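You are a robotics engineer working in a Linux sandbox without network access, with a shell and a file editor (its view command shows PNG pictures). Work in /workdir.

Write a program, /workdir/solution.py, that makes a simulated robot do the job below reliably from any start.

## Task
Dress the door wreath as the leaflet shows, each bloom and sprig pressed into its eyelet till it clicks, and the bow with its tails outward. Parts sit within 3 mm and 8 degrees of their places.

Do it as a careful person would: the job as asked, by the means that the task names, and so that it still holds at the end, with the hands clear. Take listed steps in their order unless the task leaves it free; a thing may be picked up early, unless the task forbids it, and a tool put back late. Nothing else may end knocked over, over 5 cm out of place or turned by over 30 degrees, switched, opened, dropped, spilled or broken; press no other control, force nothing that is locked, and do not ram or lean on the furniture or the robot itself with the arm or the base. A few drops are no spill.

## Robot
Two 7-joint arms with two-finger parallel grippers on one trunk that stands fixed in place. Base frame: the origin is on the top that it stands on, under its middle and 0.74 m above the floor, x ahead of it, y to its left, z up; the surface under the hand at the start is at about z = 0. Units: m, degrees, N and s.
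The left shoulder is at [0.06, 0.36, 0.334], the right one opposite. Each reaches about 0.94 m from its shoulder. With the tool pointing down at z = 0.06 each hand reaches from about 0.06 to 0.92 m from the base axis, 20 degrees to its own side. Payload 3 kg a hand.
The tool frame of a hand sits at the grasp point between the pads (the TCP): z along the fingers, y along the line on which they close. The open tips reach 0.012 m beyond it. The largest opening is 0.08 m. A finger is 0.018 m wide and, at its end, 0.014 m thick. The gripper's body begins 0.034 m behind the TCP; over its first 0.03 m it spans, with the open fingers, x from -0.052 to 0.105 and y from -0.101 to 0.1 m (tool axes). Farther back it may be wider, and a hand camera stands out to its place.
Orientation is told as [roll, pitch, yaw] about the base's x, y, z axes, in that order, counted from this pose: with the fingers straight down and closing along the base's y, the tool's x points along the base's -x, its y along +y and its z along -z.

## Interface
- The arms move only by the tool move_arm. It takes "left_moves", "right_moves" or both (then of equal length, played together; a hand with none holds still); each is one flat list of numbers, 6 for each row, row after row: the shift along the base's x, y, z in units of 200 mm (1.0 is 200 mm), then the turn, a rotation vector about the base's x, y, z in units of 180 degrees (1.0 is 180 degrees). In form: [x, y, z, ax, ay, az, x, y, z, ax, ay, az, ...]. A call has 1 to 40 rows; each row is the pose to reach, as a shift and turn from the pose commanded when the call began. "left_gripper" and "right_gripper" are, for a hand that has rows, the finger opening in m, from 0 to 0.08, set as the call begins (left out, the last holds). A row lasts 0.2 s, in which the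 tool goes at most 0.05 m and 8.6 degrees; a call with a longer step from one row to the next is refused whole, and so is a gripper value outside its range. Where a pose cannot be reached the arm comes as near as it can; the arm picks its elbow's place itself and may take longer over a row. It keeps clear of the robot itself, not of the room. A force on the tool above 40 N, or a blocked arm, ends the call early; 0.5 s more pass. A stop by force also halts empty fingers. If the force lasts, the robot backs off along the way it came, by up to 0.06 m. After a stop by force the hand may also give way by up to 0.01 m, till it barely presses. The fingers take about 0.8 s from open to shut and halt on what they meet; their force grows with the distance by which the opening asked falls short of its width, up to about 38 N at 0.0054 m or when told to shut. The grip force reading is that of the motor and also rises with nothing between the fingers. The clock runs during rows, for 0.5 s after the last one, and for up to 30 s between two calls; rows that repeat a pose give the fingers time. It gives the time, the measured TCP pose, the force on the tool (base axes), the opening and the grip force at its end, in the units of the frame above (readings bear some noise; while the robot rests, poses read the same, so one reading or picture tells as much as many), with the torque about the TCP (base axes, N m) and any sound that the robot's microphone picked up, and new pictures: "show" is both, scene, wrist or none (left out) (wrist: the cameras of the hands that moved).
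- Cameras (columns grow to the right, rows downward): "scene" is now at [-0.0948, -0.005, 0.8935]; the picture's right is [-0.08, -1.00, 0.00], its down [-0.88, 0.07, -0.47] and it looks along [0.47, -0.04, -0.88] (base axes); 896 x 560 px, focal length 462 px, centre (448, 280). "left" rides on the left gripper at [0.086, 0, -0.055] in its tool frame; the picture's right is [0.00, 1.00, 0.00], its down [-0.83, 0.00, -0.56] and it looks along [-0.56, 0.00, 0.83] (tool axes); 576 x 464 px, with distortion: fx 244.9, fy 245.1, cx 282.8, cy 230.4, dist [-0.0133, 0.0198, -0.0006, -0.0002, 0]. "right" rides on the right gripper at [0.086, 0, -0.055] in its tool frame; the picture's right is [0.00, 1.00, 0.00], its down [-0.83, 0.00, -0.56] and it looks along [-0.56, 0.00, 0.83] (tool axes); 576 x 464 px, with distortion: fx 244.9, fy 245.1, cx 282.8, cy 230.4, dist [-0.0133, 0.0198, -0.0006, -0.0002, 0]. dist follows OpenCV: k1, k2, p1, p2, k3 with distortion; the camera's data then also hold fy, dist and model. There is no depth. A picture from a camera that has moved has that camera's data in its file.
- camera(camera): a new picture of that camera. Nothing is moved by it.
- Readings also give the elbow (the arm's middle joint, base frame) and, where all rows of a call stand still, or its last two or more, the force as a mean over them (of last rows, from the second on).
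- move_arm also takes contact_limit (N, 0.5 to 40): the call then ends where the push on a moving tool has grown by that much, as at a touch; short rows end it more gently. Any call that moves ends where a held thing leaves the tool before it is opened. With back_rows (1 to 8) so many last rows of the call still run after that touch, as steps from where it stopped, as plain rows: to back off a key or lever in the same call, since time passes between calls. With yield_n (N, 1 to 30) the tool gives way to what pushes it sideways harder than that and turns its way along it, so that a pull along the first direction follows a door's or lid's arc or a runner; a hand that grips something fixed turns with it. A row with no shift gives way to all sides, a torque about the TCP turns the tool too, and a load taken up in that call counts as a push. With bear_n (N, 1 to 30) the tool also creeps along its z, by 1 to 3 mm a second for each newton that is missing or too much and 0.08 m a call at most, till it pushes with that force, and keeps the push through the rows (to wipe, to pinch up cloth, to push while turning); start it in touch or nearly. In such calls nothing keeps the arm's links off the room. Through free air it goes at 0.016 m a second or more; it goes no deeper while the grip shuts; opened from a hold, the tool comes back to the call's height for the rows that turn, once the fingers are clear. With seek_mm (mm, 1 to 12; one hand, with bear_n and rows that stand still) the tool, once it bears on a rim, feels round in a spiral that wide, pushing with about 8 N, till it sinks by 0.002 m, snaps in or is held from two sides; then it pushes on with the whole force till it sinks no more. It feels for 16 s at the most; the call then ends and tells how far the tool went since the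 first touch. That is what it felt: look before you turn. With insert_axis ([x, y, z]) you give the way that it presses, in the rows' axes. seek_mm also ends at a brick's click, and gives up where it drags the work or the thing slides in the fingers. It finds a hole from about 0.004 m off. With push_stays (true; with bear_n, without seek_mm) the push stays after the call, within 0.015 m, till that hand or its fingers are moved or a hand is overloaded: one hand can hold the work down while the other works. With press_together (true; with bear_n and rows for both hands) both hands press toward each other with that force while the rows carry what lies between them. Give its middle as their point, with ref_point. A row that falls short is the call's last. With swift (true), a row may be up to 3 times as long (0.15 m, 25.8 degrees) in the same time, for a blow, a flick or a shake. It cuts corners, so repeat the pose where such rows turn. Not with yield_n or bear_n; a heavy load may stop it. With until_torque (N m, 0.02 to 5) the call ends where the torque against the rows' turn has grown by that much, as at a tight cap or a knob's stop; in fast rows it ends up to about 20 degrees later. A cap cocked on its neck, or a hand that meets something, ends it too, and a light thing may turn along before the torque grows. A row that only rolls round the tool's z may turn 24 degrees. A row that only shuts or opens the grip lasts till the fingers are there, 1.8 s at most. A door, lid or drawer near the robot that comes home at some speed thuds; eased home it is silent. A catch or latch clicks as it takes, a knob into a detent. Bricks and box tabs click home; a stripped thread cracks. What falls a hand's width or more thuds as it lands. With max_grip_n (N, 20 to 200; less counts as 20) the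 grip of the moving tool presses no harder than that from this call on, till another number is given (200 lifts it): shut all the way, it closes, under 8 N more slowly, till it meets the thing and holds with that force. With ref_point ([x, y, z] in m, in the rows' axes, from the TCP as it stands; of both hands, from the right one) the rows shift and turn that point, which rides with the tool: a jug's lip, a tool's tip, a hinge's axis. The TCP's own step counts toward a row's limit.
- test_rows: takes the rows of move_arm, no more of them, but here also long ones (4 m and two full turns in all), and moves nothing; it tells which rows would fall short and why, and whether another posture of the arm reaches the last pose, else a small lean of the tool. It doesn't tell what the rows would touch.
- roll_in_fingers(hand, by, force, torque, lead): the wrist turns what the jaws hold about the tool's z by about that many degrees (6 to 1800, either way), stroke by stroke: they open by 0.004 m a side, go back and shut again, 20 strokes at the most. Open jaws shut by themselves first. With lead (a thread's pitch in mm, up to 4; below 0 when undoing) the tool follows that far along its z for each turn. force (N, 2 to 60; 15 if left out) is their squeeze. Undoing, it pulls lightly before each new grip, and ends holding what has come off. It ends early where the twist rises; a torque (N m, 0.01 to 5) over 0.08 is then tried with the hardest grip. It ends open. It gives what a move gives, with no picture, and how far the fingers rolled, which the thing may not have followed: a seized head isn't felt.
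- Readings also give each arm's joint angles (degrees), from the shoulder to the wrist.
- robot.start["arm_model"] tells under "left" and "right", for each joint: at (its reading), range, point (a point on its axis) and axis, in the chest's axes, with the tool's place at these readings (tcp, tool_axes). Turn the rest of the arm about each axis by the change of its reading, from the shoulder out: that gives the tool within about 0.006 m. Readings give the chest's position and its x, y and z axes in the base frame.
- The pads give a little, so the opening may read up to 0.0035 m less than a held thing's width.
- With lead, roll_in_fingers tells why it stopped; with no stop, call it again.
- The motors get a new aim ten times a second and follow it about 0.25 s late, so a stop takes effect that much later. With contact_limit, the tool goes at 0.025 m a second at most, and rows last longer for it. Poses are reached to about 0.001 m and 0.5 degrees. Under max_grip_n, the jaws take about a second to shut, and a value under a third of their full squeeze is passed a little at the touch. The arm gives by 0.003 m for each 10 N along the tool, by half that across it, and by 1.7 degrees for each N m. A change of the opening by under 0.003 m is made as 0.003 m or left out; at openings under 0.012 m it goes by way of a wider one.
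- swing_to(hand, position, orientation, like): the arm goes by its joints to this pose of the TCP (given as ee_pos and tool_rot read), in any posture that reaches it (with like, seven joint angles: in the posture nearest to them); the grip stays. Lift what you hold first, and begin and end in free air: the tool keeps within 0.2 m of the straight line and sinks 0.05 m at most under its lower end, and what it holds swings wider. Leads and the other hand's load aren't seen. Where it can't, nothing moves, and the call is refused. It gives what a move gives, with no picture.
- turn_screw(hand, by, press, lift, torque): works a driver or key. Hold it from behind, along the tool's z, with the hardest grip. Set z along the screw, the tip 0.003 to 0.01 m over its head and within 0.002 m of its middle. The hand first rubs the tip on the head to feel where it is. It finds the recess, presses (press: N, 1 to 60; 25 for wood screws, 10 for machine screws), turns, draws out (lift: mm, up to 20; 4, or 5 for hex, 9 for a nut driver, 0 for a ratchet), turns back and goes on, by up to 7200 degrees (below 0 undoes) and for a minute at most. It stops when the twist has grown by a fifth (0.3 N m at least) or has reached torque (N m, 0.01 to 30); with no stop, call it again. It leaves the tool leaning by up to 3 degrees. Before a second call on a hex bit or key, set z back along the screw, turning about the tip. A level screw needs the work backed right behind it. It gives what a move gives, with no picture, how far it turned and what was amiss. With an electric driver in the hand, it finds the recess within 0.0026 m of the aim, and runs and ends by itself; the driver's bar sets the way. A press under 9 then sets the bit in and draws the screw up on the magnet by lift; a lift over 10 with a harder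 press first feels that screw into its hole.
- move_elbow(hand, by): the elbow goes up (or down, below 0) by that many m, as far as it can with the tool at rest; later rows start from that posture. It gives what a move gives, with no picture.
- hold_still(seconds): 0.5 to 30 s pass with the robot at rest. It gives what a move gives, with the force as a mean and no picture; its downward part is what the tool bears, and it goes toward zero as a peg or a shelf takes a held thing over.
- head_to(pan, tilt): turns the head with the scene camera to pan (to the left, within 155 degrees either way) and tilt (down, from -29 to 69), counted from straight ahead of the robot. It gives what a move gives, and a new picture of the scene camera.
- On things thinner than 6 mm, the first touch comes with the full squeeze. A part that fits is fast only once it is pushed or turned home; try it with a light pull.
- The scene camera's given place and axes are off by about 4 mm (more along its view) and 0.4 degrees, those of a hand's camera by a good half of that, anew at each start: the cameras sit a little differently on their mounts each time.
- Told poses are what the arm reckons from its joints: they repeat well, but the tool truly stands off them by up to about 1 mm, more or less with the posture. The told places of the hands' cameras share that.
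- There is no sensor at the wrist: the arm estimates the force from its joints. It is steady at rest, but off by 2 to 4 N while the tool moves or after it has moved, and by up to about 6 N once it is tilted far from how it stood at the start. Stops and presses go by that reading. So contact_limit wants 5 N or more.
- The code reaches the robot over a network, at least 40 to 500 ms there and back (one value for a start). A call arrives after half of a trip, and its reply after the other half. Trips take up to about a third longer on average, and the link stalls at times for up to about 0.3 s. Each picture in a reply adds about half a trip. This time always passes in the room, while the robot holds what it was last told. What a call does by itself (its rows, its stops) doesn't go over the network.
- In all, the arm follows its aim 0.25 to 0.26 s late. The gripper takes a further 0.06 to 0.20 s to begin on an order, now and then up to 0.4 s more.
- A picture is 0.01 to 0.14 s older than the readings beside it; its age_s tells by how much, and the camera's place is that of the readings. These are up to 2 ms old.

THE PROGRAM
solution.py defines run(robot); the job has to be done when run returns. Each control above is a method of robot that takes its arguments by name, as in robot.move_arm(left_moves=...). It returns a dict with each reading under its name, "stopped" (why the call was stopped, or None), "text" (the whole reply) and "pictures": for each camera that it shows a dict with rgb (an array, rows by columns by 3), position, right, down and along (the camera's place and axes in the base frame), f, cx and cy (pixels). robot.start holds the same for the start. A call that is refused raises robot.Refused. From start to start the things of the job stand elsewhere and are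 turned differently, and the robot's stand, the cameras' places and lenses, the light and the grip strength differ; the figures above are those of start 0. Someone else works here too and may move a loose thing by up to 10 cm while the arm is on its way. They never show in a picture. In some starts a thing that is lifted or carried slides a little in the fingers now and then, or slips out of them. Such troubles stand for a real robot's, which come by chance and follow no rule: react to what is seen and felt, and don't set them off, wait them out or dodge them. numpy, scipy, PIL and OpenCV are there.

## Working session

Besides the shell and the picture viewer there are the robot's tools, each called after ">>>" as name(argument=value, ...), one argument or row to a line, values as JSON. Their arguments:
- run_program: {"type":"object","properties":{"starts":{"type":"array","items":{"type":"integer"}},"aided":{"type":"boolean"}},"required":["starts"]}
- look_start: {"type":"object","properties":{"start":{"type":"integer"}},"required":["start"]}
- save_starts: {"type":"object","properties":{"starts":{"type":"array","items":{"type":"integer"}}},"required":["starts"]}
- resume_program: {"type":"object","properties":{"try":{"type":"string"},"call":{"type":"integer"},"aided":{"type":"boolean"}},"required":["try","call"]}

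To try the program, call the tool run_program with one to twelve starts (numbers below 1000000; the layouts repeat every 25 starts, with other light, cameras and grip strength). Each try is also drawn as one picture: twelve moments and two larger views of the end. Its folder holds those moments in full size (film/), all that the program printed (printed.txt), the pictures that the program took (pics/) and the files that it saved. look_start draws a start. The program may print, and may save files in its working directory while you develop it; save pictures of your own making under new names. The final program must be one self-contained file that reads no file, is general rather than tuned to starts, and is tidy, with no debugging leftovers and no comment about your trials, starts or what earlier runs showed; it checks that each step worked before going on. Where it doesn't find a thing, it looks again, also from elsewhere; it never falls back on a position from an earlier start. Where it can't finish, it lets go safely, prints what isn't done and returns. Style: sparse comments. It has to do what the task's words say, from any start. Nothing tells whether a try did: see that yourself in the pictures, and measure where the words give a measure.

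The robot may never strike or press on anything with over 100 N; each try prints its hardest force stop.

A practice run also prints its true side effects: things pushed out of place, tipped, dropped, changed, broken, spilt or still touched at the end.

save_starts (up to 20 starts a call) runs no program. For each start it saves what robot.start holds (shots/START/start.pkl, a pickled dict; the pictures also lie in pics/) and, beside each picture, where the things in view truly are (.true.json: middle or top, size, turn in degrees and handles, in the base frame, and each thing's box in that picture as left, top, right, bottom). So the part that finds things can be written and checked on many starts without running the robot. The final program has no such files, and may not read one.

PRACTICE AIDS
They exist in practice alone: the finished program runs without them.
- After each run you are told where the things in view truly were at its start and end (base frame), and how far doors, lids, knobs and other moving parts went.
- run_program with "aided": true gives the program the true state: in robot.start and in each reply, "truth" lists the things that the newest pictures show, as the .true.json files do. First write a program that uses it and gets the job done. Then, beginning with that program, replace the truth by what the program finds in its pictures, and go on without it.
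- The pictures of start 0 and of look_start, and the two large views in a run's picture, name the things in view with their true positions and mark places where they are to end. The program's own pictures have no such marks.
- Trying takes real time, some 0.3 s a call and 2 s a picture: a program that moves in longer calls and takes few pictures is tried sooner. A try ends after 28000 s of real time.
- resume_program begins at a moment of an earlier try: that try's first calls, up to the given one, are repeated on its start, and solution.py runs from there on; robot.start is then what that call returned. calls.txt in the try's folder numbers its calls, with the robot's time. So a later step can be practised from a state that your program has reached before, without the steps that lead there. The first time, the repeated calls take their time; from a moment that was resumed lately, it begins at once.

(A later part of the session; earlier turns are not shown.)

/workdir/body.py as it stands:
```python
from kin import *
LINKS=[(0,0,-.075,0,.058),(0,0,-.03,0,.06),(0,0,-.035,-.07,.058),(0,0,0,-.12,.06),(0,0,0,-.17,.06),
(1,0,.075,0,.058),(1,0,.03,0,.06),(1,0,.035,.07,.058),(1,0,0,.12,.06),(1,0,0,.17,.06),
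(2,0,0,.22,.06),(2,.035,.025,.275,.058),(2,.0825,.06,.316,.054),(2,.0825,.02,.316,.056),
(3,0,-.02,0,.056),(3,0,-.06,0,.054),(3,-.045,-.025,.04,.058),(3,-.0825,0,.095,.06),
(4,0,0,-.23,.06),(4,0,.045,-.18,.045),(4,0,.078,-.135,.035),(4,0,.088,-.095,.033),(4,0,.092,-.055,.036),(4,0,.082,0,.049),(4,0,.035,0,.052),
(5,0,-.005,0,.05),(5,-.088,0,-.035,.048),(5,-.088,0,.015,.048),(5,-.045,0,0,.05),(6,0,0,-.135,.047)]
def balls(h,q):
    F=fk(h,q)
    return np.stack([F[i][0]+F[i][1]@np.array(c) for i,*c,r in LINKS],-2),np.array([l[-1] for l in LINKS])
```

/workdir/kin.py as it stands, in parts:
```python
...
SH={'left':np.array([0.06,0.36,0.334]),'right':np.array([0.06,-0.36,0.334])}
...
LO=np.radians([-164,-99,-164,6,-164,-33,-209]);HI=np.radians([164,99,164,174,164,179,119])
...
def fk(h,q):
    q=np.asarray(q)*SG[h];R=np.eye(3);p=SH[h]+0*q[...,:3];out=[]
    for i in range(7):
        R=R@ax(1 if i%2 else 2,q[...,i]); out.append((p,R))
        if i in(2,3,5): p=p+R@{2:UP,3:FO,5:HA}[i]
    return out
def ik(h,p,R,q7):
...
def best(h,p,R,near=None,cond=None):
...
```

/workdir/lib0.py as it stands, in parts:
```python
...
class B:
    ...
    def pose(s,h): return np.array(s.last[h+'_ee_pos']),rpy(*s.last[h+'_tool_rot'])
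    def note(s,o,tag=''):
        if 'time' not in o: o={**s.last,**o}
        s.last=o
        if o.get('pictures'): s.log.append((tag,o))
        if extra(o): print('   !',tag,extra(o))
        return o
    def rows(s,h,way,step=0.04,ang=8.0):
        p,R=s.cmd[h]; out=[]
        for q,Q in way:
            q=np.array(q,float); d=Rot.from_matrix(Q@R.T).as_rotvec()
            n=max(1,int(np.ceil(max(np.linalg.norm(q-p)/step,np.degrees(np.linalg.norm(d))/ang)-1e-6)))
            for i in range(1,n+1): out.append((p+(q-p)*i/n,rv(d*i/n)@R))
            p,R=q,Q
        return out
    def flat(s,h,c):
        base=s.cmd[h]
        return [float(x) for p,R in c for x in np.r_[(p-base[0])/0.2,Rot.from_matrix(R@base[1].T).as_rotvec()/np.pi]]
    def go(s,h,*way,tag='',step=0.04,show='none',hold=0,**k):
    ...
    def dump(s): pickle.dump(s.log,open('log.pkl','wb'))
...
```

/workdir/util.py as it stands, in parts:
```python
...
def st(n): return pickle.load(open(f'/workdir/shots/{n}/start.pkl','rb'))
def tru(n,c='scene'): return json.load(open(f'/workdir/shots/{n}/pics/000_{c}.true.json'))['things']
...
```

View /workdir/v/a.png

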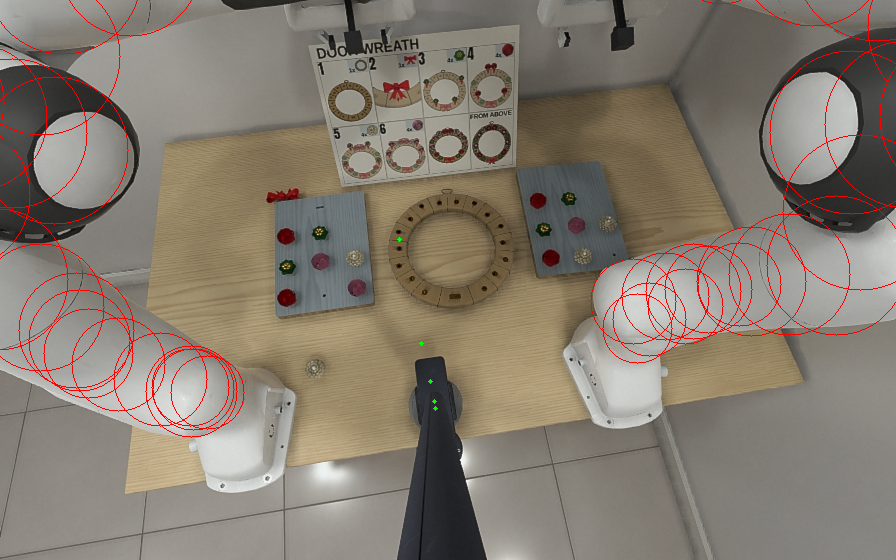

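```bash
cd /workdir && cat >> body.py <<'E'
R0=np.diag([-1.,1,-1])
def rpy(r,p,y): return Rot.from_euler('xyz',[r,p,y],degrees=True).as_matrix()@R0
HB=np.array([(0,y,-.068,.036) for y in(-.068,-.034,0,.034,.068)]+[(.092,0,-.06,.022),(.055,0,-.085,.018),(-.035,0,-.062,.026),(0,.035,-.01,.018),(0,-.035,-.01,.018)])
def allballs(h,q):
    C,r=balls(h,q);p,R=fk(h,q)[6]
    return np.concatenate([C,p[...,None,:]+np.einsum('...ij,kj->...ki',R,HB[:,:3])],-2),np.r_[r,HB[:,3]]
def selfgap(h,Q):
    C,r=allballs(h,Q);k=np.array([l[0] for l in LINKS]+[6]*len(HB))
    D=np.linalg.norm(C[:,:,None]-C[:,None],axis=-1)-r[:,None]-r
    m=(k[:,None]<=1)&(k>=4)
    g=D[:,m].min(1)
    m2=(k[:,None]==4)&(np.arange(len(k))>=len(LINKS))
    g2=D[:,m2].min(1)
    d=np.abs(C[:,k>=3]-(SH[h]*[1,1,0]+[-.04,0,.05]))-[.09,.07,.07]
    gb=(np.linalg.norm(np.maximum(d,0),axis=-1)-.025-r[k>=3]).min(1)
    return np.stack([g,g2,gb,(C[:,k>=2,2]-r[k>=2])[:,:-2].min(1),(C[:,:,1]-r).min(1)],1)
def sols(h,p,R):
    Q=ik(h,np.array(p,float),R,np.radians(np.arange(-205,116,3.))).reshape(-1,7)
    return Q[np.minimum(Q-LO,HI-Q).min(1)>0.06]
E
cat > t.py <<'E'
from body import *
np.set_printoptions(linewidth=200,suppress=True)
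for P in ([0.186,-0.301,0.031],[0.176,-0.225,0.031],[0.195,-0.293,0.04]):
  print(P)
  for y in range(-180,180,30):
    Q=sols('right',P,rpy(0,0,y))
    if not len(Q): print(y,None);continue
    G=selfgap('right',Q);s=np.minimum(G[:,[0,2,3]].min(1),np.minimum(Q-LO,HI-Q).min(1)*0.2);i=s.argmax()
    print(y,len(Q),np.round(np.degrees(Q[i])),np.round(G[i]*1e3))
E
python t.py
```

```text
[0.186, -0.301, 0.031]
-180 9 [   9.   13.    3.  169. -161.    2.   -7.] [  31.   63.  -10.   63. -492.]
-150 9 [   9.   13.    3.  169. -161.    2.  -37.] [  31.   60.   -5.   63. -492.]
-120 9 [ 48.  12.  -6. 170. 154.   3.   8.] [  24.   59.  -32.   63. -468.]
-90 9 [   4.   12.    5.  170. -155.    3. -106.] [   9.   63.  -53.   63. -493.]
-60 9 [   9.   13.    3.  169. -161.    2. -127.] [   1.   74.  -44.   63. -492.]
-30 9 [   9.   13.    3.  169. -161.    2. -157.] [  17.   79.  -19.   63. -492.]
0 9 [   1.   12.    6.  171. -153.    3. -199.] [  18.   69.  -47.   63. -493.]
30 4 [  42.   13.   -4.  170.  159.    2. -151.] [   5.   79.  -47.   63. -474.]
60 9 [  48.   12.   -6.  170.  154.    3. -172.] [  24.   79.  -32.   63. -468.]
90 7 [   9.   13.    3.  169. -161.    2.   83.] [   9.   59.  -53.   63. -492.]
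120 5 [   9.   13.    3.  169. -161.    2.   53.] [   1.   64.  -44.   63. -492.]
150 9 [ 44.  12.  -4. 170. 158.   2.  92.] [  17.   56.  -19.   63. -472.]
[0.176, -0.225, 0.031]
-180 30 [  15.   13.   11.  169. -129.    3.  -25.] [  53.   65.    5.   63. -490.]
-150 35 [ 81.  13.  -9. 169. 131.   3.  92.] [  56.   56.    8.   63. -429.]
-120 35 [  38.   14.   -3.  164. -150.   -1.  -55.] [  70.   55.    9.   63. -477.]
-90 35 [ 75.  13.  -4. 168. 135.   1.  26.] [  60.   58.    4.   63. -438.]
-60 35 [ 75.  13.  -4. 168. 135.   1.  -4.] [  37.   62.  -29.   63. -438.]
-30 35 [  38.   14.   -3.  164. -150.   -1. -145.] [  33.   79.  -28.   63. -477.]
0 33 [  38.   14.   -3.  164. -150.   -1. -175.] [  53.   78.    5.   63. -477.]
30 23 [ 75.  13.  -4. 168. 135.   1. -94.] [  39.   58.  -28.   63. -438.]
60 26 [  61.   14.    3.  165.  149.   -1. -145.] [  33.   79.  -27.   63. -454.]
90 35 [  72.   13.   -2.  167.  137.    1. -157.] [  61.   79.    4.   63. -441.]
120 30 [  75.   13.   -4.  168.  135.    1. -184.] [  37.   75.  -29.   63. -438.]
150 22 [  38.   14.   -3.  164. -150.   -1.   35.] [  33.   59.  -28.   63. -477.]
[0.195, -0.293, 0.04]
-180 15 [ 38.  10.   2. 169. 155.  -1.  65.] [  43.   67.   -1.   72. -477.]
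-150 15 [ 43.  10.   1. 170. 150.  -0.  44.] [  40.   61.    4.   72. -473.]
-120 15 [ 41.  10.   1. 169. 151.  -0.  11.] [  41.   59.  -20.   72. -474.]
-90 15 [ 43.  10.   1. 170. 150.  -0. -16.] [  14.   67.  -44.   72. -473.]
-60 15 [ 43.  10.   1. 170. 150.  -0. -46.] [   4.   57.  -35.   72. -473.]
-30 15 [ 41.  10.   1. 169. 151.  -0. -79.] [  20.   54.  -10.   72. -474.]
0 15 [   7.   10.    1.  170. -147.    0. -205.] [  20.   65.  -47.   72. -492.]
30 7 [  43.   10.    1.  170.  150.   -0. -136.] [   5.   76.  -42.   72. -473.]
60 14 [  38.   10.    2.  169.  155.   -1. -175.] [  28.   78.  -20.   72. -477.]
90 13 [  41.   10.    1.  169.  151.   -0. -199.] [  14.   69.  -44.   72. -474.]
120 8 [  11.   10.   -1.  170. -151.   -0.   41.] [   4.   61.  -35.   72. -492.]
150 15 [ 41.  10.   1. 169. 151.  -0. 101.] [  20.   54.  -10.   72. -474.]
```

```bash
cd /workdir && python - <<'E'
k=open('kin.py').read(); b=open('body.py').read().replace('from kin import *','')
l=open('lib0.py').read()
t='''
def pick(h,P,R,near=None):
    Q=sols(h,P,R)
    G=selfgap(h,Q);s=np.minimum(G[:,[0,3]].min(1),np.minimum(Q-LO,HI-Q).min(1)*0.2)
    if near is not None: s=s-0.01*np.abs(Q-near).sum(1)
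    return Q[s.argmax()]
def swing(b,h,q,tag=''):
    p,R=fk(h,q)[6]
    e=Rot.from_matrix(R@R0).as_euler('xyz',degrees=True)
    t0=b.last['time']
    try:
        o=b.note(b.r.swing_to(hand=h,position=p.tolist(),orientation=e.tolist(),like=np.degrees(q).tolist()),tag)
    except b.r.Refused as x:
        print(tag,'REFUSED',x); return False
    b.cmd[h]=(p,R)
    pm,Rm=b.pose(h)
    print(tag,'dt',round(o['time']-t0,1),'want',np.round(np.degrees(q)),'got',np.round(o[h+'_joint angles']),'e',np.round((pm-p)*1e3,1),round(np.degrees(Rot.from_matrix(Rm@R.T).magnitude()),1),o[h+'_force'])
    return True
def run(robot):
    np.set_printoptions(linewidth=200,suppress=True)
    b=B(robot)
    for h in ('left','right'):
        p,R=b.pose(h); b.go(h,([p[0],p[1],0.38],R),([0.42,0.4 if h=='left' else -0.4,0.3],R))
    h='right'
    J=lambda: print('     J',np.round(b.last[h+'_joint angles']))
    swing(b,h,best(h,[0.4,-0.3,0.2],rpy(0,0,0)),'plain')
    b.go(h,hold=3,tag='still');J()
    for P,y in (([0.176,-0.225,0.06],-150),([0.186,-0.301,0.06],-155),([0.264,-0.423,0.06],163),([0.264,-0.423,0.06],73)):
        R=rpy(0,0,y);P=np.array(P)
        q=pick(h,P,R,np.radians(b.last[h+'_joint angles']))
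        q1=pick(h,P+[0.02,0,0.05],R,q)
        if not swing(b,h,q1,'above'): continue
        b.note(robot.camera(camera='scene'),'scene')
        print(robot.test_rows(right_moves=b.flat(h,b.rows(h,[(P,R)])))['text'])
        b.go(h,(P,R),tag='down',hold=2,show='wrist');J()
        b.go(h,tag='still',hold=5);J()
        b.go(h,(P+[0,0,0.05],R),tag='up',hold=2);J()
    swing(b,h,best(h,[0.4,-0.3,0.2],rpy(0,0,0)),'plain')
    b.go(h,([0.3,-0.3,0.2],rpy(0,-30,-90)),tag='look',show='wrist')
    b.dump()
'''
open('solution.py','w').write(k+b+l+t)
E
```

```text
(no output)
```

>>> run_program(
  starts=[0],
  aided=true,
)

```text
start 0: the program crashed; ended at 8 s after 5 calls; force stops 0; side effects: none; picture: runs/010_start0/film.png
truly, at the start (base frame, m): wreath ring middle [0.337, 0.011, 0.01], turned -91.0 degrees; leaf sprig middle [0.342, 0.468, 0.018], turned -111.0 degrees; wreath rose middle [0.259, -0.181, 0.027], turned -90.0 degrees; pompom flower middle [0.33, -0.325, 0.025], turned -90.0 degrees; wreath rose middle [0.259, 0.227, 0.027], turned -90.0 degrees; leaf sprig middle [0.403, 0.299, 0.025], turned -90.0 degrees; wreath rose middle [0.33, -0.253, 0.027], turned -90.0 degrees; pompom flower middle [0.259, 0.299, 0.025], turned -90.0 degrees; wreath rose middle [0.403, 0.371, 0.027], turned -90.0 degrees; leaf sprig middle [0.264, -0.423, 0.018], turned -143.0 degrees; wreath rose middle [0.161, 0.269, 0.021], turned 74.0 degrees; pompom flower middle [0.331, 0.227, 0.025], turned -90.0 degrees; wreath rose middle [0.186, -0.301, 0.021], turned 152.0 degrees; leaf sprig middle [0.402, -0.254, 0.025], turned -90.0 degrees; wreath rose middle [0.331, 0.299, 0.027], turned -90.0 degrees; pompom flower middle [0.176, -0.225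, 0.019], turned 13.0 degrees
truly, at the end (base frame, m): wreath ring middle [0.337, 0.011, 0.01], turned -91.0 degrees; leaf sprig middle [0.342, 0.468, 0.018], turned -111.0 degrees; wreath rose middle [0.259, -0.181, 0.027], turned -90.0 degrees; pompom flower middle [0.33, -0.325, 0.025], turned -90.0 degrees; wreath rose middle [0.259, 0.227, 0.027], turned -90.0 degrees; leaf sprig middle [0.403, 0.299, 0.025], turned -90.0 degrees; wreath rose middle [0.33, -0.253, 0.027], turned -90.0 degrees; pompom flower middle [0.259, 0.299, 0.025], turned -90.0 degrees; wreath rose middle [0.403, 0.371, 0.027], turned -90.0 degrees; leaf sprig middle [0.264, -0.423, 0.018], turned -143.0 degrees; wreath rose middle [0.161, 0.269, 0.021], turned 74.0 degrees; pompom flower middle [0.331, 0.227, 0.025], turned -90.0 degrees; wreath rose middle [0.186, -0.301, 0.021], turned 152.0 degrees; leaf sprig middle [0.402, -0.254, 0.025], turned -90.0 degrees; wreath rose middle [0.331, 0.299, 0.027], turned -90.0 degrees; pompom flower middle [0.176, -0.225, 0.019], turned 13.0 degrees
 l 1.8 p [419.9 400.2 299.2] e [-0.1  0.2 -0.8] 0.2 F [2.8, -1.8, 0.3] w 0.0799
 r 4.5 p [ 419.2 -399.9  299.7] e [-0.8  0.1 -0.3] 0.2 F [0.0, -0.7, -0.2] w 0.0799
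plain dt 1.4 want [  8. -23.   2. 164.   1.  38.   9.] got [  9. -23.   1. 164.   0.  38.  10.] e [-0.2 -0.4  0. ] 0.1 [0.6, 0.1, 0.5]
still r 7.4 p [ 399.7 -300.5  200. ] e [-0.3 -0.5  0. ] 0.1 F [0.7, 0.0, 0.4] w 0.0799
     J [  9. -23.   1. 164.   0.  38.  10.]
above REFUSED it found no way there; nothing moved
Traceback (most recent call last):
  File "solution.py", line 145, in run
    q=pick(h,P,R,np.radians(b.last[h+'_joint angles']))
  File "solution.py", line 121, in pick
    return Q[s.argmax()]
             ~~~~~~~~^^
ValueError: attempt to get argmax of an empty sequence
```

```bash
cd /workdir && python - <<'E'
s=open('solution.py').read()
s=s[:s.index('    for P,y in (([0.176')]
s+='''    def walk(q,n,tag):
        q0=np.radians(b.last[h+'_joint angles'])
        for i in range(1,n+1):
            qq=q0+(q-q0)*i/n
            print('   tcp',np.round(fk(h,qq)[6][0],3),np.round(selfgap(h,qq[None])[0]*1e3))
            if not swing(b,h,qq,tag): return False
        return True
    def near(P,R,ref):
        Q=sols(h,P,R)
        return Q[(((Q-np.radians(ref))**2).sum(1)+0.01/np.minimum(Q-LO,HI-Q).min(1)).argmin()]
    ref=[38,14,-3,164,-150,-1,-25]
    R=rpy(0,0,-150)
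    q=near([0.28,-0.2,0.15],R,ref); print(np.round(np.degrees(q)))
    if not swing(b,h,q,'direct'): walk(q,4,'walk')
    b.note(robot.camera(camera='scene'),'scene')
    for P in ([0.22,-0.22,0.09],[0.19,-0.225,0.07],[0.176,-0.225,0.06],[0.19,-0.27,0.06],[0.186,-0.301,0.06]):
        P=np.array(P)
        print('T',robot.test_rows(right_moves=b.flat(h,b.rows(h,[(P,R)])))['text'])
        q=near(P,R,ref); print(np.round(selfgap(h,q[None])[0]*1e3))
        if swing(b,h,q,'in'):
            b.note(robot.camera(camera='scene'),'scene')
            b.go(h,tag='still',hold=5);J()
            b.go(h,(P+[0,0,0.03],R),tag='up',hold=2);J()
            b.go(h,(P,R),tag='down',hold=2,show='wrist');J()
    b.dump()
'''
open('solution.py','w').write(s)
E
```

```text
(no output)
```

>>> run_program(
  starts=[0],
  aided=true,
)

```text
start 0: the program crashed; ended at 7 s after 4 calls; force stops 0; side effects: none; picture: runs/011_start0/film.png
truly, at the start (base frame, m): wreath ring middle [0.337, 0.011, 0.01], turned -91.0 degrees; leaf sprig middle [0.342, 0.468, 0.018], turned -111.0 degrees; wreath rose middle [0.259, -0.181, 0.027], turned -90.0 degrees; pompom flower middle [0.33, -0.325, 0.025], turned -90.0 degrees; wreath rose middle [0.259, 0.227, 0.027], turned -90.0 degrees; leaf sprig middle [0.403, 0.299, 0.025], turned -90.0 degrees; wreath rose middle [0.33, -0.253, 0.027], turned -90.0 degrees; pompom flower middle [0.259, 0.299, 0.025], turned -90.0 degrees; wreath rose middle [0.403, 0.371, 0.027], turned -90.0 degrees; leaf sprig middle [0.264, -0.423, 0.018], turned -143.0 degrees; wreath rose middle [0.161, 0.269, 0.021], turned 74.0 degrees; pompom flower middle [0.331, 0.227, 0.025], turned -90.0 degrees; wreath rose middle [0.186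, -0.301, 0.021], turned 152.0 degrees; leaf sprig middle [0.402, -0.254, 0.025], turned -90.0 degrees; wreath rose middle [0.331, 0.299, 0.027], turned -90.0 degrees; pompom flower middle [0.176, -0.225, 0.019], turned 13.0 degrees
truly, at the end (base frame, m): wreath ring middle [0.337, 0.011, 0.01], turned -91.0 degrees; leaf sprig middle [0.342, 0.468, 0.018], turned -111.0 degrees; wreath rose middle [0.259, -0.181, 0.027], turned -90.0 degrees; pompom flower middle [0.33, -0.325, 0.025], turned -90.0 degrees; wreath rose middle [0.259, 0.227, 0.027], turned -90.0 degrees; leaf sprig middle [0.403, 0.299, 0.025], turned -90.0 degrees; wreath rose middle [0.33, -0.253, 0.027], turned -90.0 degrees; pompom flower middle [0.259, 0.299, 0.025], turned -90.0 degrees; wreath rose middle [0.403, 0.371, 0.027], turned -90.0 degrees; leaf sprig middle [0.264, -0.423, 0.018], turned -143.0 degrees; wreath rose middle [0.161, 0.269, 0.021], turned 74.0 degrees; pompom flower middle [0.331, 0.227, 0.025], turned -90.0 degrees; wreath rose middle [0.186, -0.301, 0.021], turned 152.0 degrees; leaf sprig middle [0.402, -0.254, 0.025], turned -90.0 degrees; wreath rose middle [0.331, 0.299, 0.027], turned -90.0 degrees; pompom flower middle [0.176, -0.225, 0.019], turned 13.0 degrees
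 l 1.8 p [419.9 400.2 299.2] e [-0.1  0.2 -0.8] 0.2 F [2.8, -1.8, 0.3] w 0.0799
 r 4.5 p [ 419.2 -399.9  299.7] e [-0.8  0.1 -0.3] 0.2 F [0.0, -0.7, -0.2] w 0.0799
plain dt 1.4 want [  8. -23.   2. 164.   1.  38.   9.] got [  9. -23.   1. 164.   0.  38.  10.] e [-0.2 -0.4  0. ] 0.1 [0.6, 0.1, 0.5]
still r 7.4 p [ 399.7 -300.5  200. ] e [-0.3 -0.5  0. ] 0.1 F [0.7, 0.0, 0.4] w 0.0799
     J [  9. -23.   1. 164.   0.  38.  10.]
Traceback (most recent call last):
  File "solution.py", line 155, in run
    q=near([0.28,-0.2,0.15],R,ref); print(np.round(np.degrees(q)))
  File "solution.py", line 152, in near
    return Q[(((Q-np.radians(ref))**2).sum(1)+0.01/np.minimum(Q-LO,HI-Q).min(1)).argmin()]
             ~~~~~~~~~~~~~~~~~~~~~~~~~~~~~~~~~~~~~~~~~~~~~~~~~~~~~~~~~~~~~~~~~~~~~~~~~~^^
ValueError: attempt to get argmin of an empty sequence
```

```bash
cd /workdir && cat > t.py <<'E'
from body import *
np.set_printoptions(linewidth=200,suppress=True)
R=rpy(0,0,-150)
for P in ([0.28,-0.2,0.15],[0.28,-0.2,0.1],[0.22,-0.22,0.09],[0.196,-0.225,0.11],[0.176,-0.225,0.06],[0.186,-0.301,0.06]):
    Q=ik('right',np.array(P),R,np.radians(np.arange(-205,116,3.))).reshape(-1,7)
    Q=Q[~np.isnan(Q).any(1)]
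    m=np.minimum(Q-LO,HI-Q); print(P,len(Q),(m.min(1)>0.06).sum(),np.round(np.degrees(Q[m.min(1).argmax()])),np.round(np.degrees(m.min(1).max())))
E
python t.py
```

```text
[0.28, -0.2, 0.15] 336 0 [ -86.   82.   98.  171.  -81.   83. -124.] 3.0
[0.28, -0.2, 0.1] 336 37 [  78.   14.  -49.  149. -154.  -24.  -25.] 9.0
[0.22, -0.22, 0.09] 364 70 [-16.  10.  67. 161. 150. -18.  50.] 13.0
[0.196, -0.225, 0.11] 360 62 [-53.  10. 107. 164. 154. -21.  50.] 10.0
[0.176, -0.225, 0.06] 428 59 [  64.    8.  -25.  165. -155.   -8.  -16.] 9.0
[0.186, -0.301, 0.06] 428 0 [ 15.   5.  21. 171. 160.  -5.  26.] 3.0
```

```bash
cd /workdir && cat > t.py <<'E'
from util import *
from body import *
np.set_printoptions(linewidth=200,suppress=True)
E=[]
for n in range(40):
    s=st(n)
    e=[np.linalg.norm(fk(h,np.radians(s[h+'_joint angles']))[6][0]-s[h+'_ee_pos']) for h in('left','right')]
    T=[t for c in('scene','left','right') for t in tru(n,c)]
    L=[t for t in T if 'leaflet' in t['name']]
    Bd={tuple(t['centre']):t for t in T if 'board' in t['name']}
    ring=[t for t in T if 'ring' in t['name']][0]
    E.append(e)
    if n<25: print(n,ring['centre'][:2],ring['foot_top_z'],[(t['centre'],t['size'],t['yaw'],t['tilt']) for t in L[:1]],[(t['centre'][:2],t['size'],t['yaw']) for t in Bd.values()],np.round(s['pictures']['scene']['position'],2),s['head pan, tilt'])
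print(np.max(E))
E
python t.py
```

```text
0 [0.337, 0.011] [0.0, 0.02] [] [] [-0.09 -0.    0.89] [-4.4, 61.7]
1 [0.353, -0.166] [0.0, 0.02] [] [] [-0.1  -0.01  0.89] [-11.4, 65.4]
2 [0.295, -0.179] [0.0, 0.02] [] [] [-0.1  -0.03  0.89] [-25.2, 63.3]
3 [0.34, -0.082] [0.0, 0.02] [] [] [-0.1  -0.01  0.89] [-8.5, 67.3]
4 [0.31, 0.03] [0.0, 0.02] [] [] [-0.1  -0.    0.89] [-0.9, 62.2]
5 [0.309, -0.23] [0.0, 0.02] [([0.586, -0.174, 0.133], [0.42, 0.193, 0.265], -91.0, 0)] [] [-0.1  -0.02  0.89] [-22.4, 63.4]
6 [0.356, -0.176] [0.0, 0.02] [] [] [-0.11 -0.02  0.89] [-22.4, 67.0]
7 [0.362, -0.18] [0.0, 0.02] [] [] [-0.11 -0.02  0.89] [-23.0, 66.3]
8 [0.362, -0.172] [0.0, 0.02] [] [] [-0.11 -0.03  0.89] [-27.8, 67.9]
9 [0.35, 0.011] [0.0, 0.02] [] [] [-0.1  -0.    0.89] [-2.3, 65.2]
10 [0.313, -0.17] [0.0, 0.02] [] [] [-0.1  -0.01  0.89] [-10.0, 67.9]
11 [0.326, -0.225] [0.0, 0.02] [] [([0.324, -0.507], [0.204, 0.28, 0.018], -88.0)] [-0.11 -0.03  0.89] [-28.3, 68.0]
12 [0.354, 0.03] [0.0, 0.02] [] [] [-0.1   0.01  0.89] [12.0, 64.9]
13 [0.355, 0.122] [0.0, 0.02] [] [] [-0.1   0.02  0.89] [16.8, 64.6]
14 [0.365, -0.085] [0.0, 0.02] [] [] [-0.1  -0.    0.89] [-0.9, 65.5]
15 [0.342, 0.112] [0.0, 0.02] [] [] [-0.1   0.01  0.89] [6.4, 63.5]
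16 [0.366, -0.075] [0.0, 0.02] [] [] [-0.1  -0.01  0.89] [-10.5, 64.9]
17 [0.359, 0.027] [0.0, 0.02] [] [] [-0.1   0.01  0.89] [12.8, 65.2]
18 [0.33, 0.027] [0.0, 0.02] [] [] [-0.1   0.01  0.89] [5.9, 62.9]
19 [0.362, 0.03] [0.0, 0.02] [] [] [-0.1   0.01  0.89] [6.1, 63.3]
20 [0.371, 0.133] [0.0, 0.02] [] [] [-0.1   0.02  0.89] [19.0, 63.0]
21 [0.308, -0.226] [0.0, 0.02] [] [] [-0.1  -0.02  0.89] [-22.6, 62.6]
22 [0.354, 0.121] [0.0, 0.02] [] [] [-0.1   0.01  0.89] [12.4, 62.9]
23 [0.358, -0.079] [0.0, 0.02] [] [] [-0.1  -0.01  0.89] [-8.0, 65.6]
24 [0.348, -0.181] [0.0, 0.02] [] [] [-0.1  -0.02  0.89] [-19.6, 67.1]
0.0011789206124672173
```

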